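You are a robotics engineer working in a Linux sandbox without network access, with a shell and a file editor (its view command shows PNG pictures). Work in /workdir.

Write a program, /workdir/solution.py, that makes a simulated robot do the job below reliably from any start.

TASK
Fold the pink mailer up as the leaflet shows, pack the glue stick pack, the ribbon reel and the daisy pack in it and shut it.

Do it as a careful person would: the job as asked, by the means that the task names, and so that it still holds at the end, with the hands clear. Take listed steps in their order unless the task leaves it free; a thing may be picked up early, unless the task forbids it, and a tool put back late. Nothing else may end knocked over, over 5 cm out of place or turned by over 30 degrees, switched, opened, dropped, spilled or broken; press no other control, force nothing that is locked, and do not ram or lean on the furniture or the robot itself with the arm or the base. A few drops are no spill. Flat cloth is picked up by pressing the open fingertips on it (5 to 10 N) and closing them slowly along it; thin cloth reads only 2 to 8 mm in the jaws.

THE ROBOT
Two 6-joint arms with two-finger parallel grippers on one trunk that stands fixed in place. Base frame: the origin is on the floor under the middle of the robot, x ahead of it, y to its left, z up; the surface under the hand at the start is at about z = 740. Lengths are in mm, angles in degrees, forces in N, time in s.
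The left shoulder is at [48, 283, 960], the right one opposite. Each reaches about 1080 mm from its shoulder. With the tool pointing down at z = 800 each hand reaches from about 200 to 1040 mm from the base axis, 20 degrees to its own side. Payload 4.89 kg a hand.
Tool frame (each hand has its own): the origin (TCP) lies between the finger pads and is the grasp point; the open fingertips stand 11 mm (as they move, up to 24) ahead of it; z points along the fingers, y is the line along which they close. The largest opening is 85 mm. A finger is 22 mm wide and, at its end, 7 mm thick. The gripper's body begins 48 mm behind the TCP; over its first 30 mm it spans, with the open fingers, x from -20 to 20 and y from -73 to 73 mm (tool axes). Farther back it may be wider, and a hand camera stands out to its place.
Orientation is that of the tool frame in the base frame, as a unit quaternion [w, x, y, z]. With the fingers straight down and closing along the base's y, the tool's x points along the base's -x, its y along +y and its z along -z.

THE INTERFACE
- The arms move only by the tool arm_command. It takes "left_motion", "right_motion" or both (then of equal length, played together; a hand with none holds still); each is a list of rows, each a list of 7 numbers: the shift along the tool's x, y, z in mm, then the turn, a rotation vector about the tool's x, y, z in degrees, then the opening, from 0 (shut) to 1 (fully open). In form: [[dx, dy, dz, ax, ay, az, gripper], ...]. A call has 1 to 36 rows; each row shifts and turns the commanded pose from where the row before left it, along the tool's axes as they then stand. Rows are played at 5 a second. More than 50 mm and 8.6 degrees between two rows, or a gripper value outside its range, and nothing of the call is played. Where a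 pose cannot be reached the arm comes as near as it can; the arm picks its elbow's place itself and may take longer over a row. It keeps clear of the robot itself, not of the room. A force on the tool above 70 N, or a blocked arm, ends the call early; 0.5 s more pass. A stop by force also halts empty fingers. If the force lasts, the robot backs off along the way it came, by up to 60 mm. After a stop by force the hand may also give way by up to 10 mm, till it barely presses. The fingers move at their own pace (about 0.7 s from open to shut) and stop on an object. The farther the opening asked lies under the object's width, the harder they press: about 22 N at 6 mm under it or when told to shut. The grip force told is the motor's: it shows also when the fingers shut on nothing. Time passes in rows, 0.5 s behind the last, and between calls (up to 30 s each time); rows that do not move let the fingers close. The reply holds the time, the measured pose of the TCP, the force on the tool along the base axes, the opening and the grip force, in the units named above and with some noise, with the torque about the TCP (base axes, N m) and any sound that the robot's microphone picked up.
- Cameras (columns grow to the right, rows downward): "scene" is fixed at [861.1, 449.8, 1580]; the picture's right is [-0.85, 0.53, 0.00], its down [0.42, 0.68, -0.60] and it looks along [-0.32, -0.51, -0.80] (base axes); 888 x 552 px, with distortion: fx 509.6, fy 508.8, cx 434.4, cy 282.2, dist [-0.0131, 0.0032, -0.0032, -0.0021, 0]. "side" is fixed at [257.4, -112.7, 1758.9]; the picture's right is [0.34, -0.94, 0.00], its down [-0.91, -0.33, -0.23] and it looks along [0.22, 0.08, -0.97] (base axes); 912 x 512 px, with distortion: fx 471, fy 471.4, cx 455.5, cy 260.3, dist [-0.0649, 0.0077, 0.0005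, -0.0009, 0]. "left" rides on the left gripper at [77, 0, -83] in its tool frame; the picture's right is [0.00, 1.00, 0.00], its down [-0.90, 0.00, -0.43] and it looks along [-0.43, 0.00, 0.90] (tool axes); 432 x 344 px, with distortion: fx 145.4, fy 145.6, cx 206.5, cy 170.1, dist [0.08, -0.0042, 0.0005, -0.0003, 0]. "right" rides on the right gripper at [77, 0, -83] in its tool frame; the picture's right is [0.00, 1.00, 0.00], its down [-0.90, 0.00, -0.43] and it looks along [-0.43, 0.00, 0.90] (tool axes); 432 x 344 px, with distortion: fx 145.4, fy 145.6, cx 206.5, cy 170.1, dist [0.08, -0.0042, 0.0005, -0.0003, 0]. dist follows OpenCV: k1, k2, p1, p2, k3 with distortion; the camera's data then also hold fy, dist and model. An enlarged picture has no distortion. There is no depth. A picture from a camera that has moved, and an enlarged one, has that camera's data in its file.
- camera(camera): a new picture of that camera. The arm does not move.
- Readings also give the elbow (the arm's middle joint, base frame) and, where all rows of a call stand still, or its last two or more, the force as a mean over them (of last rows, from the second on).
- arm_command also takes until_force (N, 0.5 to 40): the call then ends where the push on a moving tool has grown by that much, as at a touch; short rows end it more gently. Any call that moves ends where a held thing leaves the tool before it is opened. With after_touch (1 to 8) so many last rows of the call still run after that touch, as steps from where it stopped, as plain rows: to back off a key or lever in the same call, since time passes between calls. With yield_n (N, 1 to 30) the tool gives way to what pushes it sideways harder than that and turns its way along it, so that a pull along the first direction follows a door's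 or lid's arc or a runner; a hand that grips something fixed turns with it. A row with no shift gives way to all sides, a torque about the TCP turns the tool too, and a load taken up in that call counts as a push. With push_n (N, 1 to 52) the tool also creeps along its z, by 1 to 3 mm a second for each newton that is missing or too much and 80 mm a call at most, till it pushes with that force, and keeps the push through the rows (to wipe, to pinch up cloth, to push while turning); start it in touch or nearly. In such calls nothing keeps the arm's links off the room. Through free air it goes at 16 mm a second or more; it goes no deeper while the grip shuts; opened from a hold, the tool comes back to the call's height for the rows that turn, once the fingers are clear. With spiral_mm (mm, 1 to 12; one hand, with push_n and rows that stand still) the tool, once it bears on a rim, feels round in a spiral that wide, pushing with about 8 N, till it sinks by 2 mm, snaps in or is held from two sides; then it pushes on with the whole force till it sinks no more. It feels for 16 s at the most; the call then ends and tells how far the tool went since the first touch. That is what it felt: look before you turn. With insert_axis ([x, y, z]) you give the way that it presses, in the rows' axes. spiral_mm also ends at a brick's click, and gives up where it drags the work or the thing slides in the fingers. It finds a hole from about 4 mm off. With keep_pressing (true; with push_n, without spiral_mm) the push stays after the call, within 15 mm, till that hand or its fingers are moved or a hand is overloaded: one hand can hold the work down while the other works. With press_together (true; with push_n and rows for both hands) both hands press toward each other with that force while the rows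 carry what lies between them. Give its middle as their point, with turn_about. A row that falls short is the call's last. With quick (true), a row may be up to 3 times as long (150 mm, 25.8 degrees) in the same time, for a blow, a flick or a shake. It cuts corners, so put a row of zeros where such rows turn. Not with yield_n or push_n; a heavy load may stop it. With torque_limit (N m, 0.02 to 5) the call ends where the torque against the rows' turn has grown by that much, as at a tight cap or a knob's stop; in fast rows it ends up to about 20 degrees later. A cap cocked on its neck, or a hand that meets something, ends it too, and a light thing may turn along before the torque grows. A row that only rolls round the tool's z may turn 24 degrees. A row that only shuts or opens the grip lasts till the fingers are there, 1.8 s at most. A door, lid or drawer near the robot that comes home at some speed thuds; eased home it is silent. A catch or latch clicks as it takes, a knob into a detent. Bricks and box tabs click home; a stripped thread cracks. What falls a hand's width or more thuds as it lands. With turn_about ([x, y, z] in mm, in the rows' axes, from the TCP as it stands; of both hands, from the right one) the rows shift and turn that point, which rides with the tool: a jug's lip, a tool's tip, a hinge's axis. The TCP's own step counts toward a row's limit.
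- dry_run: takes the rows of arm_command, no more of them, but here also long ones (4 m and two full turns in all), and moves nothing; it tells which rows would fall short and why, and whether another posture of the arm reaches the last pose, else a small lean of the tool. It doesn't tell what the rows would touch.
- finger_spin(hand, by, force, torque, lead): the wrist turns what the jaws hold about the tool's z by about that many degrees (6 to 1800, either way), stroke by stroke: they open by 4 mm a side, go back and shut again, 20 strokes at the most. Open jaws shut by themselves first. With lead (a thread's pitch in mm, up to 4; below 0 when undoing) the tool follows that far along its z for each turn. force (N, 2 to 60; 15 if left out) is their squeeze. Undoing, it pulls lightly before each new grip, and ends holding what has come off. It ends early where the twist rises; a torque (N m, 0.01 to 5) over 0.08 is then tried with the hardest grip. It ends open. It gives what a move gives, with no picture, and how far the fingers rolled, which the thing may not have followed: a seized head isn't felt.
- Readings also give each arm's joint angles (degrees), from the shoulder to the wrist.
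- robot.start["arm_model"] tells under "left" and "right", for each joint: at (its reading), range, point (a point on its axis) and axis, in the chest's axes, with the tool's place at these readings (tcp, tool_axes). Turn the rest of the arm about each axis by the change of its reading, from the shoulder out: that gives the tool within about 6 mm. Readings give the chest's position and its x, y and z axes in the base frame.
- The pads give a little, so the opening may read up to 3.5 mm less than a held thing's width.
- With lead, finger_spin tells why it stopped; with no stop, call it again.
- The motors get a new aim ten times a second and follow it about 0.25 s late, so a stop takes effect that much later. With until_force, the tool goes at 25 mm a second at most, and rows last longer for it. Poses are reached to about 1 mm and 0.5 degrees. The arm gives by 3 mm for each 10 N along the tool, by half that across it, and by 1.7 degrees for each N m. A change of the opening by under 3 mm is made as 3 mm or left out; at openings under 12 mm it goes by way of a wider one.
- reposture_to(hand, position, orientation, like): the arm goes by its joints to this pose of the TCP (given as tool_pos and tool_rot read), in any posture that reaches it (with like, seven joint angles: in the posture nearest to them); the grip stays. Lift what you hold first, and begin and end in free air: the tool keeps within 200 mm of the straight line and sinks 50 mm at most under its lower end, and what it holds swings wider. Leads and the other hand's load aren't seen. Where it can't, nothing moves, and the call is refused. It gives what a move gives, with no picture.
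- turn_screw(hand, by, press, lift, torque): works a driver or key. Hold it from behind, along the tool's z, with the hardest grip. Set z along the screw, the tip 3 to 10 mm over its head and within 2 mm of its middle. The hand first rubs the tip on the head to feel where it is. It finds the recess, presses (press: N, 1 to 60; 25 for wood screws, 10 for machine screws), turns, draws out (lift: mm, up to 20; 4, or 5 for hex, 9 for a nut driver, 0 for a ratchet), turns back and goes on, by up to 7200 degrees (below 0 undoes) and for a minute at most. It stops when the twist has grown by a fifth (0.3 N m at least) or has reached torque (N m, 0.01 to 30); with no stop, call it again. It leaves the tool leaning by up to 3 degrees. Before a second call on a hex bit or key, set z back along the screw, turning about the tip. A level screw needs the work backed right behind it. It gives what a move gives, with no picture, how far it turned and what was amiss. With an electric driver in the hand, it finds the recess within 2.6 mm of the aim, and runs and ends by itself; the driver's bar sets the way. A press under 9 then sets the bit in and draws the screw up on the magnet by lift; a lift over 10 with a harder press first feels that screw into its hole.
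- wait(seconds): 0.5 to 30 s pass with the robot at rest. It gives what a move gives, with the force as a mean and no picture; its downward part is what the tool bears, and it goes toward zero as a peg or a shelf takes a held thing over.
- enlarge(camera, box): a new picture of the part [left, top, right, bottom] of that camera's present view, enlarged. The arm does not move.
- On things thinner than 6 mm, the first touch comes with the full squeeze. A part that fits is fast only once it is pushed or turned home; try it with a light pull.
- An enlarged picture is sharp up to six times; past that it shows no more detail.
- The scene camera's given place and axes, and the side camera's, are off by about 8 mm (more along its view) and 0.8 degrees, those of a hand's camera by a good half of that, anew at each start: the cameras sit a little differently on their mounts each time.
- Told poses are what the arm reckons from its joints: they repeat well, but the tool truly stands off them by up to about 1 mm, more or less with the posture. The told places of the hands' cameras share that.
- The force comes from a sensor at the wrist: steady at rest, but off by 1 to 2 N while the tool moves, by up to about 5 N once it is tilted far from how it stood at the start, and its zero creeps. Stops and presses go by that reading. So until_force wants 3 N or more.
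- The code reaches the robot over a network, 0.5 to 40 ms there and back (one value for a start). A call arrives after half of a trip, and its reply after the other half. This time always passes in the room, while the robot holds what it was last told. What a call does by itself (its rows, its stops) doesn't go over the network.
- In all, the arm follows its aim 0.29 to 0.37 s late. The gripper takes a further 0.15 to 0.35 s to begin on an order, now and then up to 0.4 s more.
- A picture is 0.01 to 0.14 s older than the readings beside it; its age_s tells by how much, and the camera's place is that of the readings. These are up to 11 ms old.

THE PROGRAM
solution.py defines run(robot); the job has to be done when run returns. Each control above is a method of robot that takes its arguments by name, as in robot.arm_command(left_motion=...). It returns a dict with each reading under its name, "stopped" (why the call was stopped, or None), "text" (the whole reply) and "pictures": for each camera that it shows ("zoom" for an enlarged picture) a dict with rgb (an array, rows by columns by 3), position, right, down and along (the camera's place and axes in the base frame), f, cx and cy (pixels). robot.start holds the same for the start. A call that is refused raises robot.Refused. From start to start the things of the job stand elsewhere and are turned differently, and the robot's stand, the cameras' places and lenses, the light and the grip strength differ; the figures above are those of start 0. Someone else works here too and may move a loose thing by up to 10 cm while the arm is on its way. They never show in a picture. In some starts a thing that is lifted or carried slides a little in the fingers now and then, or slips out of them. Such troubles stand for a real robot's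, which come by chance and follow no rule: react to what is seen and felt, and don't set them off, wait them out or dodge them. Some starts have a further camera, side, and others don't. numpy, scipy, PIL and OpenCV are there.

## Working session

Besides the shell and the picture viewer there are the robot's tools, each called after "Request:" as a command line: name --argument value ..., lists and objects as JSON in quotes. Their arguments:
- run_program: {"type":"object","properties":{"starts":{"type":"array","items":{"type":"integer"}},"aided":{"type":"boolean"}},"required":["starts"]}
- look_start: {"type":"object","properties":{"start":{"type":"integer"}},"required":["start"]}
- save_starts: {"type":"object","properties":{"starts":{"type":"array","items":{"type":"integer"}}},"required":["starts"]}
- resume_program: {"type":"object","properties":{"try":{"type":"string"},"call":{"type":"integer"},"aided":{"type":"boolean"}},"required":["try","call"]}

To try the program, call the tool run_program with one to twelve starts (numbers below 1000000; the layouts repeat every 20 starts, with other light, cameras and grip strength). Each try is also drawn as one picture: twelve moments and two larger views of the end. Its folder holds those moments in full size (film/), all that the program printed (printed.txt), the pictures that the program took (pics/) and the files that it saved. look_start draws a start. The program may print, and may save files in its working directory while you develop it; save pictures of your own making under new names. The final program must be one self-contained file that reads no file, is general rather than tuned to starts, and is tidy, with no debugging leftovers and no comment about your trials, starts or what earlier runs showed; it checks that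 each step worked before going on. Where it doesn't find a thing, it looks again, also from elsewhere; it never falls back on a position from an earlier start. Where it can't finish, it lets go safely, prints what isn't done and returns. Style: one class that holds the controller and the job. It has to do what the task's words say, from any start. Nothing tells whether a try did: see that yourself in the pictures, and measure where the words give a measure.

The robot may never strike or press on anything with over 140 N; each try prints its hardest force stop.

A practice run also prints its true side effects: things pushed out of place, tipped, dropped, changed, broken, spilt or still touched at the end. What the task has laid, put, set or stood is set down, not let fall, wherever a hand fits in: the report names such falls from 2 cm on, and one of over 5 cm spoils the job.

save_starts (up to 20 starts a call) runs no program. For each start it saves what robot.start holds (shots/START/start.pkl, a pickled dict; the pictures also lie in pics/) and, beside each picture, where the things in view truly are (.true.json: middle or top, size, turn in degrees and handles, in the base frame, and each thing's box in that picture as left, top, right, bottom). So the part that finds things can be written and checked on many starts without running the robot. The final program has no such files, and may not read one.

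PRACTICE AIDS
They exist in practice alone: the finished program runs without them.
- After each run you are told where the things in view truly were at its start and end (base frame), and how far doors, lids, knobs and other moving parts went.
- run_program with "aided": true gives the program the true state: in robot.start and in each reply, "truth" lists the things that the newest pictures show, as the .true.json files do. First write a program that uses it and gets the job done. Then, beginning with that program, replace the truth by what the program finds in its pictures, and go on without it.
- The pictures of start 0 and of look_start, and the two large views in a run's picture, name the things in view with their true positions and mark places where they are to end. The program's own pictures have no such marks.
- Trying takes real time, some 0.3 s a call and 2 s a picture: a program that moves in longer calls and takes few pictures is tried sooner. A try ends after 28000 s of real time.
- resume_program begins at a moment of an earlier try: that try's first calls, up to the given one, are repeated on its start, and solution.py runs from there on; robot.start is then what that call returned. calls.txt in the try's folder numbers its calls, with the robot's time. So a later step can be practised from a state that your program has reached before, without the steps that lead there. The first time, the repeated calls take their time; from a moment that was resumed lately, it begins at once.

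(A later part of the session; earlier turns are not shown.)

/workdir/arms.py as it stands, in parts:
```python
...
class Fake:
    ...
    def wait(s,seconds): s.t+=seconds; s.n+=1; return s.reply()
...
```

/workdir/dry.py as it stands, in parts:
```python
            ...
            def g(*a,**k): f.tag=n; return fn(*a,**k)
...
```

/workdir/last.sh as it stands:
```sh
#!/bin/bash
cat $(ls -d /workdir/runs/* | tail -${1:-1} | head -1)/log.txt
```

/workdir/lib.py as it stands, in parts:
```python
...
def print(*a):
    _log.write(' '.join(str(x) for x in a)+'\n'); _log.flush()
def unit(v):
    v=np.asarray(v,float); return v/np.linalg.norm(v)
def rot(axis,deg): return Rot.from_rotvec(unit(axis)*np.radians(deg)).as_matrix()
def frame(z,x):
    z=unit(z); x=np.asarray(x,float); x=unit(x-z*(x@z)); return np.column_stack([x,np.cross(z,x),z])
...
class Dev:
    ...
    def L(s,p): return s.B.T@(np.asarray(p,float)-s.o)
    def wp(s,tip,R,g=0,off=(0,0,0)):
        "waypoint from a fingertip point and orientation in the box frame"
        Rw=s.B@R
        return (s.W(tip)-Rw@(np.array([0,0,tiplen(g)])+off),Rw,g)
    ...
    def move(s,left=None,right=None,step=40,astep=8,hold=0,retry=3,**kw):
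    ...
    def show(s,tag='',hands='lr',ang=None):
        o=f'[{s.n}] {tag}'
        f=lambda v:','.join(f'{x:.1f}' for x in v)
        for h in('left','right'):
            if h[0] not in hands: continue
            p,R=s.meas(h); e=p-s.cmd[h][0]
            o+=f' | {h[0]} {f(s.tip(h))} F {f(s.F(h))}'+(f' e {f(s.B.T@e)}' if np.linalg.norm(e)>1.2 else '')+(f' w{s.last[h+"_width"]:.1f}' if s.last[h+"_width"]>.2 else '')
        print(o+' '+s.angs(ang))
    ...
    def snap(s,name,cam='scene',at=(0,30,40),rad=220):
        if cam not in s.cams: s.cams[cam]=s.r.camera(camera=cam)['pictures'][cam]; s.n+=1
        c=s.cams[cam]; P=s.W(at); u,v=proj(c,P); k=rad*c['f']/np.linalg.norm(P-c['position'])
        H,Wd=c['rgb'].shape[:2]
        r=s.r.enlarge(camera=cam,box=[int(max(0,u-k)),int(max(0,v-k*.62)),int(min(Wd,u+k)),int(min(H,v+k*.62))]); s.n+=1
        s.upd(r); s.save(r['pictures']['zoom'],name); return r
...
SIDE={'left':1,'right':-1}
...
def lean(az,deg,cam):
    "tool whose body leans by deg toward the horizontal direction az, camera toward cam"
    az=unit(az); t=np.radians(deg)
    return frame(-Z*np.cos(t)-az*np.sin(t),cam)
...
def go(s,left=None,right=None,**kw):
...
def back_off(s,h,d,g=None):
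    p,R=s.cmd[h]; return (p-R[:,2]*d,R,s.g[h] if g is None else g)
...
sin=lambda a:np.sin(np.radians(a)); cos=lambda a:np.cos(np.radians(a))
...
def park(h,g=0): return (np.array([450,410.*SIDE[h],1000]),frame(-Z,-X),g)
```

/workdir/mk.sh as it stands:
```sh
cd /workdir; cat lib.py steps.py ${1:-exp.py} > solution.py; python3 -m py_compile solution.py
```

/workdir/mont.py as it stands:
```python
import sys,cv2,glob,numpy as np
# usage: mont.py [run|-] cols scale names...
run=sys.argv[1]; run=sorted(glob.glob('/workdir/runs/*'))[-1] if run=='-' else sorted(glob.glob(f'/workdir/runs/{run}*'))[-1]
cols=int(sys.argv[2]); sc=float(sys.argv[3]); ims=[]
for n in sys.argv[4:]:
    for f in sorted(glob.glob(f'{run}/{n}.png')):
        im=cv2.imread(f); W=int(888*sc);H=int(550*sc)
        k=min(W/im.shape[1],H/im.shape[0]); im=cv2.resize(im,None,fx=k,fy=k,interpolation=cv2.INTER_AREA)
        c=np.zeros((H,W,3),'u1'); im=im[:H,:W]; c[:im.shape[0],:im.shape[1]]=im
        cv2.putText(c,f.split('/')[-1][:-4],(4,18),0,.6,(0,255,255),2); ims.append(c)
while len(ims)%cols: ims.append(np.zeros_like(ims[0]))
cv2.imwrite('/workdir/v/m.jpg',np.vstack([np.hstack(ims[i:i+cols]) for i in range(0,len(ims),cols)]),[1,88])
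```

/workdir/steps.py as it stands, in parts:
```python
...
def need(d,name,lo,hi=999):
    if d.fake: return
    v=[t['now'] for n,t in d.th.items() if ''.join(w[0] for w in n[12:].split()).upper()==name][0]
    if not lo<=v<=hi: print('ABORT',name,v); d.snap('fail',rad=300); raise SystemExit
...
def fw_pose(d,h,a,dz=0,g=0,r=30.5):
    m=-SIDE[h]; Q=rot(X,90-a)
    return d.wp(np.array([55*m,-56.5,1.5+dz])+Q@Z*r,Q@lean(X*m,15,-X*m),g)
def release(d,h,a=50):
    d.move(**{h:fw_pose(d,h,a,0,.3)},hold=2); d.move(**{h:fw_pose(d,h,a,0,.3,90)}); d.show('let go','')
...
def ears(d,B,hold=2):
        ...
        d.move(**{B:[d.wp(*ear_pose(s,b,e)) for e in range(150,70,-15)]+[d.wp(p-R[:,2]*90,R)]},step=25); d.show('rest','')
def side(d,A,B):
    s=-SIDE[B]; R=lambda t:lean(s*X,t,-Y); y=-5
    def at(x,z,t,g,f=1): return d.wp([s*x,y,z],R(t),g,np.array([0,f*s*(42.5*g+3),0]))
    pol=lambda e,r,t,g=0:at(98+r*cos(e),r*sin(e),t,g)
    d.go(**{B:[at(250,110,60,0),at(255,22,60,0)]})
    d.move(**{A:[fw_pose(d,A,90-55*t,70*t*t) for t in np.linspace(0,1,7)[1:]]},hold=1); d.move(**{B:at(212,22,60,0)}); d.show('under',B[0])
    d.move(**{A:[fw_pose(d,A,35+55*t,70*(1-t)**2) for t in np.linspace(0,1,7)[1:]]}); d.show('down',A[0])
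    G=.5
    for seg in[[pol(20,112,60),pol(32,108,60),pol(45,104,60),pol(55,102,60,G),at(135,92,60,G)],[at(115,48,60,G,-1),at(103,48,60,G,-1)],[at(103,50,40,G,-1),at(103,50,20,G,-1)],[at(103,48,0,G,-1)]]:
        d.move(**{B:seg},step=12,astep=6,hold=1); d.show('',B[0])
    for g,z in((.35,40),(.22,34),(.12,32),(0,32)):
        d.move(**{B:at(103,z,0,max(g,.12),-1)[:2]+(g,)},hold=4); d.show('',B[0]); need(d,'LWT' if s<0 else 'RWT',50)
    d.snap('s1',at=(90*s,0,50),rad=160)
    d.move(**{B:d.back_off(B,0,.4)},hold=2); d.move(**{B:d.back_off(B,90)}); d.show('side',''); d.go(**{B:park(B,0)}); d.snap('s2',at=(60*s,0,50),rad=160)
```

```bash
cd /workdir && python3 - <<'E'
s=open('steps.py').read()
i=s.index('def side(d,A,B):')
s=s[:i]+'''def wall_pose(d,h,tilt=0,z=14,g=0,y=-5,dz=0):
    s=-SIDE[h]; Q=rot(Y,s*tilt); c=np.array([s*100.,0,0])
    return d.wp(c+Q@(np.array([s*95,y,z])-c)+Z*dz,Q@lean(s*X,0,-Y),g)
def side(d,A,B,lift):
    s=-SIDE[B]; R=lambda t:lean(s*X,t,-Y); y=-5
    def at(x,z,t,g,f=1): return d.wp([s*x,y,z],R(t),g,np.array([0,f*s*(42.5*g+3),0]))
    pol=lambda e,r,t,g=0:at(98+r*cos(e),r*sin(e),t,g)
    d.go(**{B:[at(250,110,60,0),at(255,22,60,0)]})
    d.move(**{A:[lift(t) for t in np.linspace(0,1,7)[1:]]},hold=1); d.move(**{B:at(212,22,60,0)}); d.show('under')
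    d.move(**{A:[lift(1-t) for t in np.linspace(0,1,7)[1:]]}); d.show('down',A[0])
    G=.5
    for seg in[[pol(20,112,60),pol(32,108,60),pol(45,104,60),pol(55,102,60,G),at(135,92,60,G)],[at(115,48,60,G,-1),at(103,48,60,G,-1)],[at(103,50,40,G,-1),at(103,50,20,G,-1),at(103,48,0,G,-1)],[at(103,z,0,g,-1) for g,z in((.38,40),(.33,30),(.33,20),(.3,14))]]:
        d.move(**{B:seg},step=12,astep=6,hold=1); d.show('',B[0])
    need(d,'LWT' if s<0 else 'RWT',50)
    lock(d,B)
def lock(d,B):
    d.move(**{B:wall_pose(d,B)},hold=4); d.show('shut',B[0])
    for k in range(3):
        d.move(**{B:wall_pose(d,B,dz=6)},hold=2); d.show('up',B[0])
        d.move(**{B:wall_pose(d,B,dz=-7)},hold=3); d.show('down',B[0])
        if d.last[B+'_width']<10.5: break
    d.move(**{B:wall_pose(d,B,dz=-1)},hold=1); d.show('side','')
'''
open('steps.py','w').write(s)
E
cat > exp.py <<'E'
def run(robot):
    d=Dev(robot); d.o=np.array([620,0,740.]); d.B=rot(Z,-90); d.g['right']=0
    A,B='right','left'; s=-1; R=lambda t:lean(s*X,t,-Y); y=-5
    def at(x,z,t,g,f=1): return d.wp([s*x,y,z],R(t),g,np.array([0,f*s*(42.5*g+3),0]))
    G=.5
    for seg in[[at(103,50,40,G,-1),at(103,50,20,G,-1),at(103,48,0,G,-1)],[at(103,z,0,g,-1) for g,z in((.38,40),(.33,30),(.33,20),(.3,14))]]:
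        d.move(**{B:seg},step=12,astep=6,hold=1); d.show('',B[0])
    lock(d,B)
    release(d,A,90); d.move(**{A:fw_pose(d,A,90,0,0,150)})
    ears(d,A); side(d,B,A,lambda t:wall_pose(d,B,12*t))
    d.snap('s1',at=(0,0,50),rad=220)
E
./mk.sh
```

```text
(no output)
```

Request:
resume_program --try "034_start14" --call 59 --aided true

```text
start 14: the program ran to its end; ended at 262 s after 32 calls; force stops 0; side effects: kit box right side is still touched; kit box right inner is still touched; kit box left side is still touched; kit box left inner is still touched; picture: runs/036_start14/film.png
truly, at the start (base frame, mm): pink mailer middle [551.0, -69.0, 741.0], turned -92.0 degrees; glue stick pack middle [592.0, 287.0, 748.0], turned 16.0 degrees; pink mailer inside top [555.0, -69.0, 743.0], turned -92.0 degrees; ribbon reel middle [499.0, -401.0, 749.0], turned 79.0 degrees; daisy pack middle [617.0, -387.0, 749.0], turned 105.0 degrees; pink mailer left back ear middle [643.0, 48.0, 741.0], turned to 0.0 degrees (shut 90.0, open 0.0); pink mailer left outer wall middle [557.0, 61.0, 741.0], turned to -0.0 degrees (shut 90.0, open 0.0); pink mailer left wall top middle [558.0, 96.0, 741.0], turned to 0.0 degrees (shut 90.0, open 0.0); pink mailer left lid wing middle [731.0, 34.0, 741.0], turned to 0.0 degrees (shut 90.0, open 0.0); pink mailer left inner wall middle [560.0, 130.0, 741.0], turned to 0.0 degrees (shut 90.0, open 0.0); pink mailer back wall middle [640.0, -72.0, 741.0], turned to -0.0 degrees (shut 90.0, open 0.0); pink mailer right inner wall middle [543.0, -268.0, 741.0], turned to 0.0 degrees (shut 90.0, open 0.0); pink mailer lid middle [726.0, -76.0, 741.0], turned to -0.0 degrees (shut 90.0, open 0.0); pink mailer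 right wall top middle [545.0, -234.0, 741.0], turned to 0.0 degrees (shut 90.0, open 0.0); pink mailer left front ear middle [470.0, 55.0, 741.0], turned to -0.0 degrees (shut 90.0, open 0.0); pink mailer right outer wall middle [546.0, -199.0, 741.0], turned to -0.0 degrees (shut 90.0, open 0.0)
truly, at the end (base frame, mm): pink mailer middle [620.0, 0.0, 741.0], turned -90.0 degrees; glue stick pack middle [593.0, 240.0, 748.0], turned 13.0 degrees; pink mailer inside top [624.0, 0.0, 743.0], turned -90.0 degrees; ribbon reel middle [499.0, -401.0, 749.0], turned 79.0 degrees; daisy pack middle [618.0, -388.0, 749.0], turned 105.0 degrees; pink mailer right inner wall middle [620.0, -92.0, 775.0], turned to 105.8 degrees (shut 90.0, open 0.0); pink mailer left inner wall middle [620.0, 91.0, 775.0], turned to 100.5 degrees (shut 90.0, open 0.0); pink mailer left outer wall middle [620.0, 98.0, 773.0], turned to 90.0 degrees (shut 90.0, open 0.0); pink mailer right outer wall middle [620.0, -99.0, 773.0], turned to 90.0 degrees (shut 90.0, open 0.0); pink mailer right wall top middle [620.0, -95.0, 805.0], turned to 74.5 degrees (shut 90.0, open 0.0); pink mailer left wall top middle [620.0, 94.0, 805.0], turned to 79.9 degrees (shut 90.0, open 0.0); pink mailer left front ear middle [588.0, 95.0, 772.0], turned to 89.6 degrees (shut 90.0, open 0.0); pink mailer right front ear middle [588.0, -96.0, 772.0], turned to 89.6 degrees (shut 90.0, open 0.0); pink mailer right back ear middle [652.0, -96.0, 772.0], turned to 89.6 degrees (shut 90.0, open 0.0); pink mailer left back ear middle [652.0, 95.0, 772.0], turned to 89.6 degrees (shut 90.0, open 0.0); pink mailer right lid wing middle [682.0, -111.0, 860.0], turned to -5.2 degrees (shut 90.0, open 0.0)
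truly, parts that move: pink mailer left back ear turns from 90 (shut) to 0 (open) degrees: 0 at the start, 0 to 90.7 on the way, 89.6 at the end; pink mailer left outer wall turns from 90 (shut) to 0 (open) degrees: -0 at the start, -0 to 90.4 on the way, 90 at the end; pink mailer left wall top turns from 90 (shut) to 0 (open) degrees: 0 at the start, 0 to 98 on the way, 79.9 at the end; pink mailer left lid wing turns from 90 (shut) to 0 (open) degrees: 0 at the start, 0 to 0 on the way, 0 at the end; pink mailer left inner wall turns from 90 (shut) to 0 (open) degrees: 0 at the start, 0 to 109.2 on the way, 100.5 at the end; pink mailer back wall turns from 90 (shut) to 0 (open) degrees: -0 at the start, -0 to 88.3 on the way, 88.3 at the end; pink mailer right inner wall turns from 90 (shut) to 0 (open) degrees: 0 at the start, 0 to 108.9 on the way, 105.8 at the end; pink mailer lid turns from 90 (shut) to 0 (open) degrees: -0 at the start, -0.1 to -0 on the way, -0.1 at the end
```

```bash
cd /workdir && ./last.sh
```

```text
[1]  | l -78.7,-4.7,49.3 F -3.0,0.4,4.4 w44.8 box 0,0,2,0d,0 BW=85 FW=89 LBE=90 LFE=90 LIW=19 LOW=90 LWT=96 ROW=1
[2]  | l -86.8,-4.6,15.4 F -2.6,1.1,3.6 e 0.5,0.3,1.3 w27.2 box -1,0,2,0d,0 BW=86 FW=89 LBE=90 LFE=90 LIW=61 LOW=90 LWT=98
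[3] shut | l -95.3,-4.6,15.9 F 1.0,-0.9,5.5 e -0.3,0.4,2.1 w9.2 box 0,0,2,0d,0 BW=86 FW=89 LBE=90 LFE=90 LIW=109 LOW=90 LWT=71
[4] up | l -95.6,-5.3,17.4 F -4.7,1.4,-2.4 e -0.5,-0.3,-2.4 w9.2 box 0,0,3,0d,0 BW=86 FW=89 LBE=90 LFE=90 LIW=109 LOW=90 LWT=71
[5] down | l -94.8,-5.0,14.7 F -4.4,-3.2,18.2 e 0.2,-0.0,7.9 w9.2 box 0,0,2,0d,0 BW=86 FW=89 LBE=90 LFE=90 LIW=101 LOW=90 LWT=79
   * {'heard': 'click, click'}
[6] side box 0,0,2,0d,0 BW=87 FW=89 LBE=90 LFE=90 LIW=101 LOW=90 LWT=80
[8] let go box 0,0,1,0d,0 BW=88 FW=90 LBE=90 LFE=90 LIW=101 LOW=90 LWT=80
   resync right [-0.7  0.5 -2.5]
[12] ear | r 124.5,31.1,16.1 F 3.1,1.2,0.0 box 1,-2,2,-1d,0 BW=88 FW=89 LBE=90 LFE=90 LIW=101 LOW=90 LWT=80 RBE=56 RLW=-5 TF=-1
[13] ear | r 64.0,34.6,12.0 F 1.9,-2.3,-0.1 box 1,-0,2,0d,0 BW=88 FW=89 LBE=90 LFE=90 LIW=101 LOW=90 LWT=80 RBE=162 RLW=-5 TF=-1
[14] rest box 1,-0,1,0d,0 BW=88 FW=89 LBE=90 LFE=90 LIW=101 LOW=90 LWT=80 RBE=162 RLW=-5 TF=-1
[16] ear | r 126.8,-34.0,26.7 F 1.2,-2.9,0.8 box 1,3,1,1d,0 BW=88 FW=89 LBE=90 LFE=90 LIW=101 LOW=90 LWT=80 RBE=90 RFE=52 RLW=-5 TF=-1
[17] ear | r 64.1,-33.8,27.0 F 1.3,0.5,0.3 box 1,-1,1,0d,0 BW=88 FW=89 LBE=90 LFE=90 LIW=101 LOW=90 LWT=80 RBE=90 RFE=162 RLW=-5 TF=-1
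[18] rest box 1,-1,1,0d,0 BW=88 FW=89 LBE=90 LFE=90 LIW=101 LOW=90 LWT=80 RBE=90 RFE=90 RLW=-5 TF=-1
[21] under | l -97.6,-4.9,14.7 F -0.0,-0.5,0.1 w9.2 | r 213.7,-5.1,19.9 F 2.5,-0.5,1.0 box -2,0,22,0d,12 BW=88 FW=89 LBE=90 LFE=90 LIW=101 LOW=90 LWT=80 RBE=90 RFE=90 RLW=-5 TF=-1
[22] down | l -94.2,-5.2,14.2 F -0.3,0.9,2.1 w9.2 box 1,-0,3,0d,1 BW=88 FW=89 LBE=90 LFE=90 LIW=101 LOW=90 LWT=80 RBE=90 RFE=90 RIW=5 RLW=-5 ROW=11 RWT=6 TF=-1
[23]  | r 146.8,-5.3,70.4 F 3.5,-0.0,-0.9 w42.5 box 1,-1,3,0d,1 BW=88 FW=89 LBE=90 LFE=90 LIW=101 LOW=90 LWT=80 RBE=90 RFE=90 RIW=5 RLW=-5 ROW=66 RWT=6 TF=-1
[24]  | r 91.1,-5.1,69.5 F 6.3,-0.4,1.7 w43.5 box -0,-1,2,0d,0 BW=88 FW=89 LBE=90 LFE=90 LIW=101 LOW=90 LWT=80 RBE=90 RFE=90 RIW=11 RLW=-5 ROW=90 RWT=28 TF=-1
[25]  | r 78.6,-5.2,48.7 F 0.9,-0.2,3.3 w42.8 box 1,-0,1,0d,0 BW=88 FW=89 LBE=90 LFE=90 LIW=101 LOW=90 LWT=80 RBE=90 RFE=90 RIW=14 RLW=-5 ROW=90 RWT=100 TF=-1
[26]  | r 87.2,-5.1,15.5 F -1.3,0.4,5.8 e -0.0,-0.1,1.4 w26.8 box 1,-1,1,0d,0 BW=88 FW=89 LBE=90 LFE=90 LIW=100 LOW=90 LWT=80 RBE=90 RFE=90 RIW=60 RLW=-5 ROW=90 RWT=99 TF=-1
[27] shut | r 95.8,-5.4,16.0 F -2.7,-0.8,6.4 e 0.8,-0.4,2.2 w9.2 box 1,-1,1,0d,0 BW=88 FW=89 LBE=90 LFE=90 LIW=100 LOW=90 LWT=80 RBE=90 RFE=90 RIW=109 RLW=-5 ROW=90 RWT=72 TF=-1
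[28] up | r 95.7,-5.0,18.8 F 0.5,-0.1,-1.6 w9.2 box 1,-0,3,0d,1 BW=88 FW=89 LBE=90 LFE=90 LIW=100 LOW=90 LWT=80 RBE=90 RFE=90 RIW=109 RLW=-5 ROW=90 RWT=71 TF=-1
[29] down | r 95.5,-4.5,15.6 F 3.0,-5.9,19.2 e 0.5,0.4,8.8 w9.2 box 0,0,1,0d,0 BW=88 FW=89 LBE=90 LFE=90 LIW=100 LOW=90 LWT=80 RBE=90 RFE=90 RIW=106 RLW=-5 ROW=90 RWT=74 TF=-1
[30] side box 0,0,1,0d,0 BW=88 FW=89 LBE=90 LFE=90 LIW=100 LOW=90 LWT=80 RBE=90 RFE=90 RIW=106 RLW=-5 ROW=90 RWT=74 TF=-1
```

```bash
cd /workdir && tail -6 runs/036*/calls.txt
cat > exp.py <<'E'
def run(robot):
    d=Dev(robot); d.o=np.array([620,0,740.]); d.B=rot(Z,-90); d.g['right']=0; d.g['left']=0
    A,B='right','left'; W=['RWT','LWT','BW','FW']
    d.show('start',ang=W)
    for dz in(-8,-11,-14,-17):
        d.move(**{A:wall_pose(d,A,dz=dz)},hold=2); d.show(dz,'r',W)
    d.move(**{A:wall_pose(d,A,dz=-1),B:wall_pose(d,B,dz=-1)},hold=1); d.show('',ang=W)
    d.move(**{A:wall_pose(d,A,g=.3),B:wall_pose(d,B,g=.3)},hold=3); d.show('open',ang=W)
    d.move(**{A:wall_pose(d,A,z=80,g=.3),B:wall_pose(d,B,z=80,g=.3)},hold=1)
    d.move(**{A:wall_pose(d,A,z=72),B:wall_pose(d,B,z=72)},hold=3)
    for z in(66,63,60,57):
        d.move(**{A:wall_pose(d,A,z=z),B:wall_pose(d,B,z=z)},hold=2); d.show(z,ang=W)
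    d.move(**{A:wall_pose(d,A,z=90),B:wall_pose(d,B,z=90)},hold=3); d.show('off',ang=W)
    d.go(left=park('left'),right=park('right'))
    d.snap('s1',at=(0,0,50),rad=220)
E
./mk.sh
```

```text
86 258.5 s arm_command
87 259.8 s arm_command
88 261.3 s arm_command
89 262.4 s arm_command
90 262.4 s camera
91 262.5 s enlarge
```

Request:
resume_program --try "036_start14" --call 89 --aided true

```text
start 14: the program ran to its end; ended at 284 s after 16 calls; force stops 0; side effects: none; picture: runs/037_start14/film.png
truly, at the start (base frame, mm): pink mailer middle [551.0, -69.0, 741.0], turned -92.0 degrees; glue stick pack middle [592.0, 287.0, 748.0], turned 16.0 degrees; pink mailer inside top [555.0, -69.0, 743.0], turned -92.0 degrees; ribbon reel middle [499.0, -401.0, 749.0], turned 79.0 degrees; daisy pack middle [617.0, -387.0, 749.0], turned 105.0 degrees; pink mailer left back ear middle [643.0, 48.0, 741.0], turned to 0.0 degrees (shut 90.0, open 0.0); pink mailer left outer wall middle [557.0, 61.0, 741.0], turned to -0.0 degrees (shut 90.0, open 0.0); pink mailer left wall top middle [558.0, 96.0, 741.0], turned to 0.0 degrees (shut 90.0, open 0.0); pink mailer left lid wing middle [731.0, 34.0, 741.0], turned to 0.0 degrees (shut 90.0, open 0.0); pink mailer left inner wall middle [560.0, 130.0, 741.0], turned to 0.0 degrees (shut 90.0, open 0.0); pink mailer back wall middle [640.0, -72.0, 741.0], turned to -0.0 degrees (shut 90.0, open 0.0); pink mailer right inner wall middle [543.0, -268.0, 741.0], turned to 0.0 degrees (shut 90.0, open 0.0); pink mailer lid middle [726.0, -76.0, 741.0], turned to -0.0 degrees (shut 90.0, open 0.0); pink mailer right wall top middle [545.0, -234.0, 741.0], turned to 0.0 degrees (shut 90.0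, open 0.0); pink mailer left front ear middle [470.0, 55.0, 741.0], turned to -0.0 degrees (shut 90.0, open 0.0); pink mailer right outer wall middle [546.0, -199.0, 741.0], turned to -0.0 degrees (shut 90.0, open 0.0)
truly, at the end (base frame, mm): pink mailer middle [619.0, 0.0, 741.0], turned -90.0 degrees; glue stick pack middle [593.0, 240.0, 748.0], turned 13.0 degrees; pink mailer inside top [623.0, 0.0, 743.0], turned -90.0 degrees; ribbon reel middle [499.0, -401.0, 749.0], turned 79.0 degrees; daisy pack middle [618.0, -388.0, 749.0], turned 105.0 degrees; pink mailer right lid wing middle [678.0, -111.0, 860.0], turned to -5.2 degrees (shut 90.0, open 0.0); pink mailer left lid wing middle [677.0, 109.0, 860.0], turned to 0.0 degrees (shut 90.0, open 0.0); pink mailer right wall top middle [618.0, -96.0, 805.0], turned to 87.4 degrees (shut 90.0, open 0.0); pink mailer left wall top middle [620.0, 95.0, 805.0], turned to 86.9 degrees (shut 90.0, open 0.0); pink mailer left front ear middle [588.0, 95.0, 772.0], turned to 89.5 degrees (shut 90.0, open 0.0); pink mailer left outer wall middle [620.0, 98.0, 773.0], turned to 89.6 degrees (shut 90.0, open 0.0); pink mailer right outer wall middle [618.0, -99.0, 773.0], turned to 89.6 degrees (shut 90.0, open 0.0); pink mailer left inner wall middle [620.0, 91.0, 774.0], turned to 92.4 degrees (shut 90.0, open 0.0); pink mailer right inner wall middle [618.0, -92.0, 774.0], turned to 92.0 degrees (shut 90.0, open 0.0); pink mailer right back ear middle [650.0, -96.0, 772.0], turned to 89.5 degrees (shut 90.0, open 0.0); pink mailer left back ear middle [651.0, 94.0, 772.0], turned to 89.5 degrees (shut 90.0, open 0.0)
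truly, parts that move: pink mailer left back ear turns from 90 (shut) to 0 (open) degrees: 0 at the start, 0 to 90.7 on the way, 89.5 at the end; pink mailer left outer wall turns from 90 (shut) to 0 (open) degrees: -0 at the start, -0 to 90.4 on the way, 89.6 at the end; pink mailer left wall top turns from 90 (shut) to 0 (open) degrees: 0 at the start, 0 to 98 on the way, 86.9 at the end; pink mailer left lid wing turns from 90 (shut) to 0 (open) degrees: 0 at the start, 0 to 0 on the way, 0 at the end; pink mailer left inner wall turns from 90 (shut) to 0 (open) degrees: 0 at the start, 0 to 109.2 on the way, 92.4 at the end; pink mailer back wall turns from 90 (shut) to 0 (open) degrees: -0 at the start, -0 to 88.3 on the way, 88.3 at the end; pink mailer right inner wall turns from 90 (shut) to 0 (open) degrees: 0 at the start, 0 to 108.9 on the way, 92 at the end; pink mailer lid turns from 90 (shut) to 0 (open) degrees: -0 at the start, -0.1 to -0 on the way, -0.1 at the end
```

```bash
cd /workdir && ./last.sh; python3 mont.py - 1 1 s1
```

```text
[0] start | l -94.6,-5.6,14.1 F -1.6,-0.3,0.7 w9.2 | r 95.4,-4.7,15.5 F 1.8,-2.9,7.6 w9.2 box 0,0,1,0d,0 LWT=80 RWT=74
   * {'heard': 'click, click'}
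[1] -8 | r 95.4,-4.4,14.5 F 5.1,-5.4,25.5 e 0.3,0.4,8.7 w9.2 box 0,0,1,0d,0 LWT=80 RWT=80
[2] -11 | r 95.3,-4.1,11.6 F 5.3,-5.0,26.6 e 0.2,0.7,8.8 w9.2 box 0,0,1,0d,0 LWT=80 RWT=81
[3] -14 | r 95.4,-3.3,8.4 F 5.4,-4.3,26.6 e 0.3,1.5,8.6 w9.2 box 0,0,1,0d,0 LWT=80 RWT=81
[4] -17 | r 95.2,-3.1,5.8 F 4.7,-2.7,26.9 e 0.2,1.7,9.0 w9.2 box 0,0,1,0d,0 LWT=80 RWT=81
[5]  | l -94.8,-5.3,14.3 F -1.9,-2.4,5.2 e 0.1,-0.3,1.5 w9.5 | r 95.5,-5.2,9.0 F 0.4,1.7,-2.8 e 0.3,-0.3,-3.8 w9.2 box 1,-1,3,-1d,1 LWT=80 RWT=81
   resync right [-0.1 -0.4 -3.1]
[6] open | l -95.1,-4.7,14.3 F 0.5,-0.3,0.1 w25.5 | r 94.9,-5.4,10.8 F 0.1,0.1,0.1 w25.2 box -0,-1,1,-1d,0 LWT=80 RWT=81
[9] 66 | l -95.1,-4.4,66.5 F -0.1,-0.3,2.5 | r 94.7,-5.4,66.3 F 0.6,-0.2,1.9 box -0,-1,1,-1d,0 LWT=80 RWT=81
[10] 63 | l -94.9,-4.4,66.2 F -0.2,-1.4,8.6 e 0.0,0.6,3.2 | r 94.6,-5.5,66.1 F 1.0,-0.7,6.8 e -0.4,-0.5,3.1 box -0,-1,1,-1d,0 LWT=80 RWT=81
[11] 60 | l -94.4,-4.3,66.1 F 0.1,-2.1,13.1 e 0.5,0.7,6.1 | r 94.2,-5.5,65.9 F 0.6,-2.0,13.3 e -0.8,-0.5,5.9 box -0,-1,1,-1d,0 LWT=80 RWT=81
[12] 57 | l -93.9,-4.2,65.3 F 0.5,-2.4,18.7 e 0.9,0.7,8.3 | r 94.1,-5.2,65.4 F -0.0,-4.0,19.0 e -0.8,-0.2,8.4 box -0,-1,1,-1d,0 LWT=86 RWT=87
[13] off | l -95.0,-4.4,89.8 F -0.5,-0.4,-0.6 | r 95.3,-5.1,89.9 F 0.1,-0.8,0.1 box -0,-1,1,0d,0 LWT=87 RWT=87
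   resync left [ 0.   0.8 -2.3]
```

View /workdir/v/m.jpg

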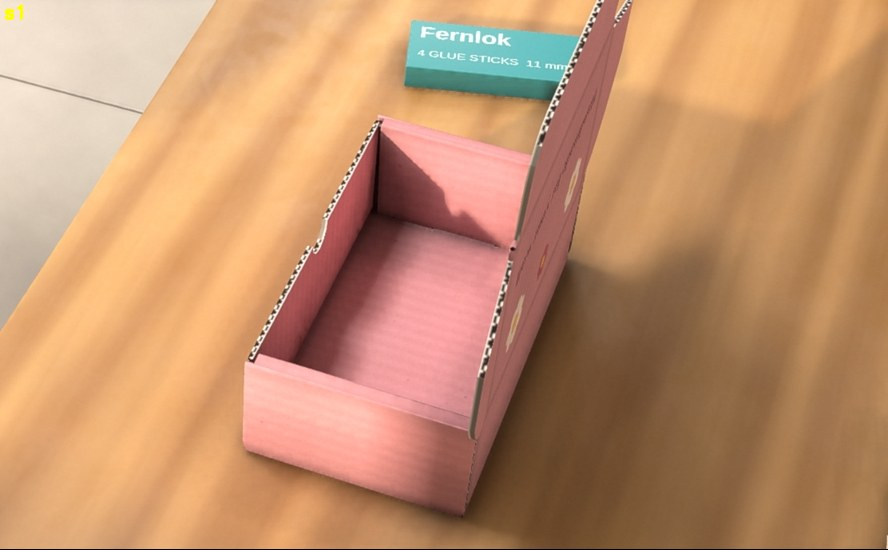

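```bash
cd /workdir && python3 - <<'E'
s=open('steps.py').read()
s=s.replace("wall_pose(d,B,dz=-7)","wall_pose(d,B,dz=-12)")
s+='''
HINGE=np.array([0,58.,64.5])
up_=lambda L:np.array([0,-sin(L),cos(L)])
def flap_pose(d,h,L,T,g=0,r=20):
    s=-SIDE[h]; f=up_(L+T)
    return d.wp(HINGE+35*s*X+109.6*up_(L)+r*f,frame(-f,s*X),g)
def flap(d,A,B):
    W=['L','TF','BW']
    d.go(**{A:[wall_pose(d,A,z=95,g=.4)],B:[flap_pose(d,B,-2,0,.6,85)]})
    d.move(**{A:wall_pose(d,A,z=25,g=.4),B:flap_pose(d,B,-2,0,.6)},step=25)
    d.move(**{A:wall_pose(d,A,z=25),B:flap_pose(d,B,-2,0)},hold=4); d.show('pinch',ang=W)
    d.move(**{B:[flap_pose(d,B,L,T) for L,T in((-10,10),(-20,20),(-30,30),(-40,45),(-50,65),(-55,85),(-55,100),(-55,112))]},step=20,hold=2); d.show('folded',ang=W)
    d.move(**{B:[flap_pose(d,B,L,T) for L,T in((-45,95),(-35,75),(-24,55))]},step=20,hold=1); d.show('back',ang=W)
    d.move(**{B:flap_pose(d,B,-24,55,.4)},hold=3); d.show('open',ang=W)
    d.move(**{B:flap_pose(d,B,-24,55,.4,90),A:wall_pose(d,A,z=25,g=.3)},hold=2); d.move(**{A:wall_pose(d,A,z=95,g=.3)}); d.show('flap',ang=W)
    d.go(left=park('left'),right=park('right'))
def pack(d,h,name,w,hgt,at,jaw,z0,push=None):
    t=d.th[name]; c=d.L(t['centre']); c[2]=0
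    a=t['yaw']-np.degrees(np.arctan2(d.B[1,0],d.B[0,0])); s=-SIDE[h]
    cams=[rot(Z,a+k)@X for k in((0,180) if 'glue' in name else (0,90,180,270))]
    want=-Y if jaw=='x' else s*X
    cam=max(cams,key=lambda v:v@unit(-Y+.5*s*X)); R=frame(-Z,cam); R1=frame(-Z,want); go=(w+24)/85; gc=(w-10)/85
    d.go(**{h:[d.wp(c+Z*130,R,go),d.wp(c+Z*40,R,go)]})
    low=d.wp(c+Z*4,R,w/85); d.move(**{h:low[:2]+(go,)},step=20); d.move(**{h:low[:2]+(gc,)},hold=4); d.show('grip',h[0],[])
    P=lambda z,g:d.wp([*at,z],R1,w/85)[:2]+(g,)
    d.go(**{h:[d.wp(c+Z*110,R,gc),P(110,gc)]}); d.move(**{h:P(z0+12,gc)},step=25); d.move(**{h:P(z0+4,gc)},step=5,hold=1); d.show('set',h[0],['L'])
    d.move(**{h:P(z0+4,(w+6)/85)},hold=3); d.move(**{h:P(110 if push is None else 40,(w+6)/85)},step=25)
    if push is not None:
        Q=lambda x,z:d.wp([x,at[1],z],R1,0)
        d.move(**{h:Q(at[0]+w/2+20,40)},hold=3); d.move(**{h:[Q(at[0]+w/2+20,8),Q(push+w/2+12,8),Q(push+w/2+20,10),Q(push+w/2+20,110)]},step=12)
    d.show('packed','',['L']); print('   ',name,d.L(d.th[name]['centre']))
    d.go(**{h:park(h)})
def wing_pose(d,h,L,a,g=0,back=0):
    s=-SIDE[h]; u=up_(L); w=s*X*cos(a)+up_(L+90)*sin(a); b=u*cos(30)+w*sin(30)
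    return d.wp(HINGE+87*s*X+65*u+30*w+back*b,frame(-b,u),g)
def wings(d):
    W=['L','TF','LLW','RLW']; both=lambda seq,**k:{h:[wing_pose(d,h,*x) for x in seq] for h in SIDE}
    d.go(**both([(-23,0,.6,80)])); d.move(**both([(-23,0,.6)]),step=25); d.show('at',ang=W)
    d.move(**both([(-23,0)]),hold=4); d.show('pinch',ang=W)
    d.move(**both([(-23+a/5,a) for a in range(12,97,12)]),hold=1); d.show('folded',ang=W); d.snap('w1',at=(0,0,80),rad=260)
    d.move(**both([(L,96) for L in range(2,27,8)]),hold=1); d.show('26',ang=W)
    d.move(**both([(34,94),(42,92),(50,91)]),hold=1); d.show('50',ang=W); d.snap('w2',at=(0,0,80),rad=260)
    d.move(**both([(50,91,.15)]),hold=3); d.show('open',ang=W)
    d.move(**both([(50,91,.15,70)]),step=20); d.show('off',ang=W); d.snap('w3',at=(0,0,80),rad=260)
    d.move(**{h:d.wp([-SIDE[h]*200,-120,130],d.B.T@d.cmd[h][1],0) for h in SIDE})
    d.go(left=park('left'),right=park('right')); d.show('parked','',W)
def nut_pose(d,h,L,T,r1,r2,back=0):
    s=-SIDE[h]; C=HINGE+109.6*up_(L)
    p1=C-r1*up_(L)+1.5*up_(L-90); p2=C+r2*up_(L+T)+1.5*up_(L+T-90)
    y=unit(p2-p1); z=np.cross(X,y); z=z*np.sign(-z[2])
    return d.wp((p1+p2)/2-back*z,frame(z,s*X),min(1,np.linalg.norm(p2-p1)/85))
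def shut(d,h):
    W=['L','TF','LLW','RLW']; P=lambda *a:nut_pose(d,h,*a)
    d.go(**{h:[P(42,45,52,32,90),P(42,45,52,32,20)]})
    for seg in([(42,45,52,32),(52,50,52,32)],[(52,65,55,32),(52,80,58,32)],[(52,95,62,32),(52,110,65,32)],[(60,110,65,32)],[(68,106,65,30)],[(74,60,52,24)]):
        d.move(**{h:[P(*x) for x in seg]},step=8,astep=4,hold=2); d.show(seg[-1],h[0],W)
        if seg[-1][0]==60: d.snap('n1',at=(0,0,80),rad=200)
    d.move(**{h:d.back_off(h,50)},hold=2); d.show('off','',W)
    R=frame(-Z,-SIDE[h]*X)
    d.move(**{h:d.wp([0,-35,130],R,0)},hold=2); d.move(**{h:d.wp([0,-35,58],R,0)},step=8,until_force=12); d.show('pressed',h[0],W)
    d.last=d.r.wait(seconds=5); d.move(**{h:d.wp([0,-35,130],R,0)},step=15); d.go(**{h:park(h)}); d.show('shut','',W); d.snap('n2',at=(0,0,50),rad=200)
'''
open('steps.py','w').write(s)
E
cat > exp.py <<'E'
def run(robot):
    d=Dev(robot); d.o=np.array([619,0,740.]); d.B=rot(Z,-90); d.g['right']=0; d.g['left']=0
    flap(d,'right','left')
    pack(d,'right','ribbon reel',52,18,(-15,-8),'x',3,-48)
    pack(d,'right','daisy pack',55,18,(25,-8),'x',3)
    pack(d,'left','glue stick pack',46,16,(-10,-8),'y',21)
    d.snap('p1',at=(0,0,50),rad=220)
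    wings(d); shut(d,'right')
E
./mk.sh; tail -4 runs/037*/calls.txt; cat dry.py | head -50
```

```text
102 281.1 s arm_command
103 283.6 s arm_command
104 283.6 s camera
105 283.7 s enlarge
import sys,os,json,glob; sys.path.insert(0,'/workdir'); import arms,numpy as np
# usage: dry.py start x y yaw edge [try call]
os.chdir('/tmp'); G={}; exec(open('/workdir/solution.py').read(),G)
st,x,y,yaw,edge=map(float,sys.argv[1:6])
truth=[{'name':'pink mailer','centre':[x,y,741],'yaw':yaw},{'name':'pink mailer front wall','now':50}]
f=arms.Fake(int(st),edge,truth)
for n in('drag','hand_over','front','carry','let_go','back1','back2','ears','side','overfold_front','pinch_front','wing','shut','pack'):
    if n in G:
        def w(fn,n):
            def g(*a,**k): f.tag=n; return fn(*a,**k)
            return g
        G[n]=w(G[n],n)
G['run'](f); print(f.t,f.n,f.report()); print(''.join(l for l in open('/tmp/log.txt') if '!' in l))
```

Request:
resume_program --try "037_start14" --call 103 --aided true

```text
start 14: the program ran to its end; ended at 378 s after 45 calls; force stops 0; side effects: kit box right dust is still touched; kit box left dust is still touched; picture: runs/038_start14/film.png
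truly, at the start (base frame, mm): pink mailer middle [551.0, -69.0, 741.0], turned -92.0 degrees; glue stick pack middle [592.0, 287.0, 748.0], turned 16.0 degrees; pink mailer inside top [555.0, -69.0, 743.0], turned -92.0 degrees; ribbon reel middle [499.0, -401.0, 749.0], turned 79.0 degrees; daisy pack middle [617.0, -387.0, 749.0], turned 105.0 degrees; pink mailer left back ear middle [643.0, 48.0, 741.0], turned to 0.0 degrees (shut 90.0, open 0.0); pink mailer left outer wall middle [557.0, 61.0, 741.0], turned to -0.0 degrees (shut 90.0, open 0.0); pink mailer left wall top middle [558.0, 96.0, 741.0], turned to 0.0 degrees (shut 90.0, open 0.0); pink mailer left lid wing middle [731.0, 34.0, 741.0], turned to 0.0 degrees (shut 90.0, open 0.0); pink mailer left inner wall middle [560.0, 130.0, 741.0], turned to 0.0 degrees (shut 90.0, open 0.0); pink mailer back wall middle [640.0, -72.0, 741.0], turned to -0.0 degrees (shut 90.0, open 0.0); pink mailer right inner wall middle [543.0, -268.0, 741.0], turned to 0.0 degrees (shut 90.0, open 0.0); pink mailer lid middle [726.0, -76.0, 741.0], turned to -0.0 degrees (shut 90.0, open 0.0); pink mailer right wall top middle [545.0, -234.0, 741.0], turned to 0.0 degrees (shut 90.0, open 0.0); pink mailer left front ear middle [470.0, 55.0, 741.0], turned to -0.0 degrees (shut 90.0, open 0.0); pink mailer right outer wall middle [546.0, -199.0, 741.0], turned to -0.0 degrees (shut 90.0, open 0.0)
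truly, at the end (base frame, mm): pink mailer middle [621.0, 0.0, 742.0], turned -90.0 degrees; glue stick pack middle [613.0, 9.0, 769.0], turned -90.0 degrees; pink mailer inside top [625.0, 0.0, 743.0], turned -90.0 degrees; ribbon reel middle [614.0, 44.0, 752.0], turned 89.0 degrees; daisy pack middle [614.0, -26.0, 752.0], turned 90.0 degrees; pink mailer right lid wing middle [665.0, -96.0, 863.0], turned to 68.3 degrees (shut 90.0, open 0.0); pink mailer left wall top middle [621.0, 95.0, 805.0], turned to 86.9 degrees (shut 90.0, open 0.0); pink mailer right wall top middle [622.0, -95.0, 805.0], turned to 86.7 degrees (shut 90.0, open 0.0); pink mailer tuck flap middle [676.0, 0.0, 932.0], turned to 55.7 degrees (shut 90.0, open 0.0); pink mailer lid middle [686.0, 0.0, 859.0], turned to -10.9 degrees (shut 90.0, open 0.0); pink mailer right back ear middle [653.0, -95.0, 771.0], turned to 89.5 degrees (shut 90.0, open 0.0); pink mailer left inner wall middle [621.0, 91.0, 774.0], turned to 92.5 degrees (shut 90.0, open 0.0); pink mailer left outer wall middle [621.0, 99.0, 773.0], turned to 89.6 degrees (shut 90.0, open 0.0); pink mailer right inner wall middle [622.0, -91.0, 774.0], turned to 92.6 degrees (shut 90.0, open 0.0); pink mailer right outer wall middle [622.0, -98.0, 773.0], turned to 89.6 degrees (shut 90.0, open 0.0); pink mailer left front ear middle [590.0, 95.0, 772.0], turned to 89.5 degrees (shut 90.0, open 0.0)
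truly, parts that move: pink mailer left back ear turns from 90 (shut) to 0 (open) degrees: 0 at the start, 0 to 89.9 on the way, 89.5 at the end; pink mailer left outer wall turns from 90 (shut) to 0 (open) degrees: -0 at the start, -0 to 90.3 on the way, 89.6 at the end; pink mailer left wall top turns from 90 (shut) to 0 (open) degrees: 0 at the start, 0 to 86.9 on the way, 86.9 at the end; pink mailer left lid wing turns from 90 (shut) to 0 (open) degrees: 0 at the start, 0 to 68 on the way, 68 at the end; pink mailer left inner wall turns from 90 (shut) to 0 (open) degrees: 0 at the start, 0 to 100.5 on the way, 92.5 at the end; pink mailer back wall turns from 90 (shut) to 0 (open) degrees: -0 at the start, -0 to 89.8 on the way, 89.8 at the end; pink mailer right inner wall turns from 90 (shut) to 0 (open) degrees: 0 at the start, 0 to 105.8 on the way, 92.6 at the end; pink mailer lid turns from 90 (shut) to 0 (open) degrees: -0 at the start, -49.9 to -0 on the way, -10.9 at the end
```

```bash
cd /workdir && ./last.sh; python3 mont.py - 3 0.6 p1 w? n? fail
```

```text
   resync left [-0.9  1.  -1.7]
   resync right [ 1.1  0.7 -1.2]
[3] pinch | l -34.9,62.5,194.4 F -0.2,-0.4,0.0 w3.2 | r 94.6,-5.0,25.2 F 0.4,-0.2,0.3 w9.5 box -0,-1,2,0d,0 BW=89 L=-2 TF=0
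[4] folded | l -35.0,131.5,140.0 F 2.3,1.3,3.3 e 0.0,0.4,1.9 w3.2 | r 94.6,-4.9,25.3 F 0.5,0.6,0.3 w9.5 box -0,-1,2,0d,0 BW=86 L=-50 TF=111
[5] back | l -35.1,91.2,181.8 F 0.4,0.6,-1.2 w2.8 | r 94.6,-4.8,25.3 F 1.1,-0.5,0.0 w9.5 box -0,-1,2,0d,0 BW=90 L=-24 TF=56
[6] open | l -34.6,92.1,181.9 F 0.7,0.6,-0.8 w34.0 | r 94.5,-4.8,25.3 F 0.4,-0.2,0.2 w9.5 box -0,-1,2,0d,0 BW=90 L=-24 TF=56
[8] flap | l -34.8,55.7,242.5 F 0.6,0.8,-1.0 w34.0 | r 94.9,-5.3,95.9 F -0.0,-0.2,-0.6 w25.5 box -0,-1,1,0d,0 BW=90 L=-24 TF=56
   resync left [ 1.4 -1.9 -0.3]
   resync right [-1.3  0.2  0.8]
[12] grip | r 402.1,-119.7,4.4 F 0.3,-0.3,1.1 w52.0 box -0,-1,1,0d,0 
   resync right [ 0.8 -0.7 -1.2]
[15] set | r -14.4,-7.6,7.1 F -0.1,-0.7,0.8 w52.0 box -0,-1,1,0d,0 L=-24
[19] packed box -0,-1,1,0d,0 L=-24
    ribbon reel [-45.  -8.  12.]
   resync right [0.  0.7 1.4]
[23] grip | r 388.4,-0.3,4.4 F 0.1,-0.8,1.3 w54.0 box -0,-1,1,0d,0 
   resync right [-0.6 -1.4 -1.3]
[26] set | r 25.9,-8.0,7.4 F 0.6,-0.9,0.8 w54.0 box -0,-1,1,0d,0 L=-24
[28] packed box -0,-1,1,0d,0 L=-24
    daisy pack [26. -8. 12.]
[32] grip | l -241.1,-26.6,3.1 F 0.0,0.6,0.6 e -1.0,-0.5,-0.8 w45.5 box -0,-1,1,0d,0 
   resync left [-0.2 -0.9 -3. ]
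[35] set | l -10.3,-8.3,25.4 F -0.6,-0.3,0.0 w45.5 box -0,-1,1,0d,0 L=-24
[37] packed box -0,-1,1,0d,0 L=-24
    glue stick pack [-10.  -8.  29.]
[42] at | l -117.7,83.4,123.3 F -1.5,0.6,-0.6 e -0.7,0.0,-1.1 w51.2 | r 117.6,83.7,124.8 F 0.7,0.5,0.6 w51.5 box -0,-1,1,0d,0 LLW=0 L=-24 RLW=-5 TF=56
[43] pinch | l -117.2,83.2,123.4 F -0.4,0.4,-0.7 w3.2 | r 117.7,83.2,125.0 F -0.2,-0.7,1.7 w3.2 box 0,0,2,0d,0 LLW=0 L=-23 RLW=-1 TF=56
   * {'left hand out of reach, approached as far as the arm can': 'row 12 (row 12: joint 6 at its end (1 is at the shoulder); short by 3.0 mm and 3.0 degrees)', 'right hand out of reach, approached as far as the arm can': 'row 12 (row 
```

View /workdir/v/m.jpg

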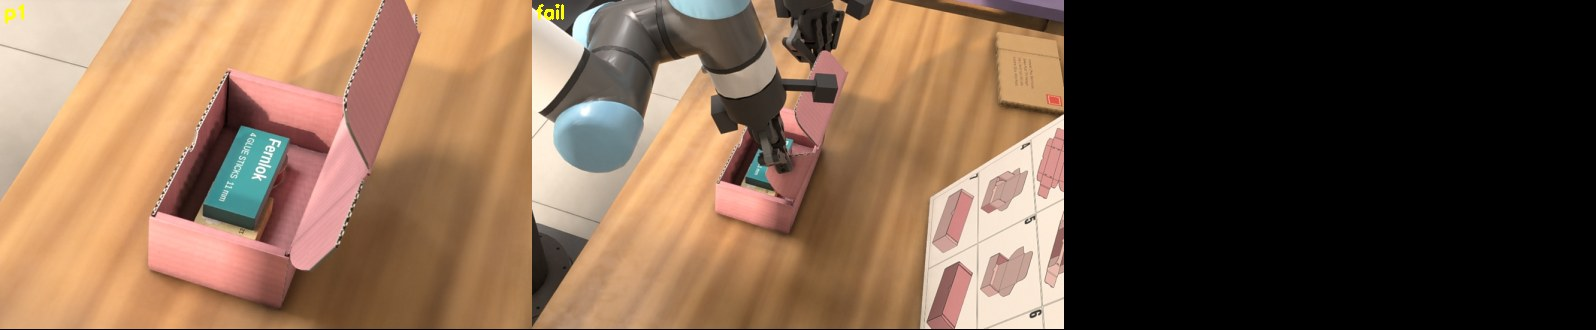

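```bash
cd /workdir && python3 - <<'E'
s=open('steps.py').read()
s=s.replace("b=u*cos(30)+w*sin(30)","b=u*cos(27)+w*sin(27)").replace("frame(-b,u),g)","frame(-b,w),g)")
open('steps.py','w').write(s)
E
cat > exp.py <<'E'
def run(robot):
    d=Dev(robot); d.o=np.array([619,0,740.]); d.B=rot(Z,-90); d.g['right']=0; d.g['left']=0
    wings(d); shut(d,'right')
E
./mk.sh; tail -9 runs/038*/calls.txt
```

```text
140 363.1 s arm_command
141 367.0 s arm_command
142 367.1 s camera
143 367.1 s enlarge
144 371.9 s arm_command
145 373.4 s arm_command
146 375.1 s arm_command
147 378.3 s arm_command
148 378.3 s enlarge
```

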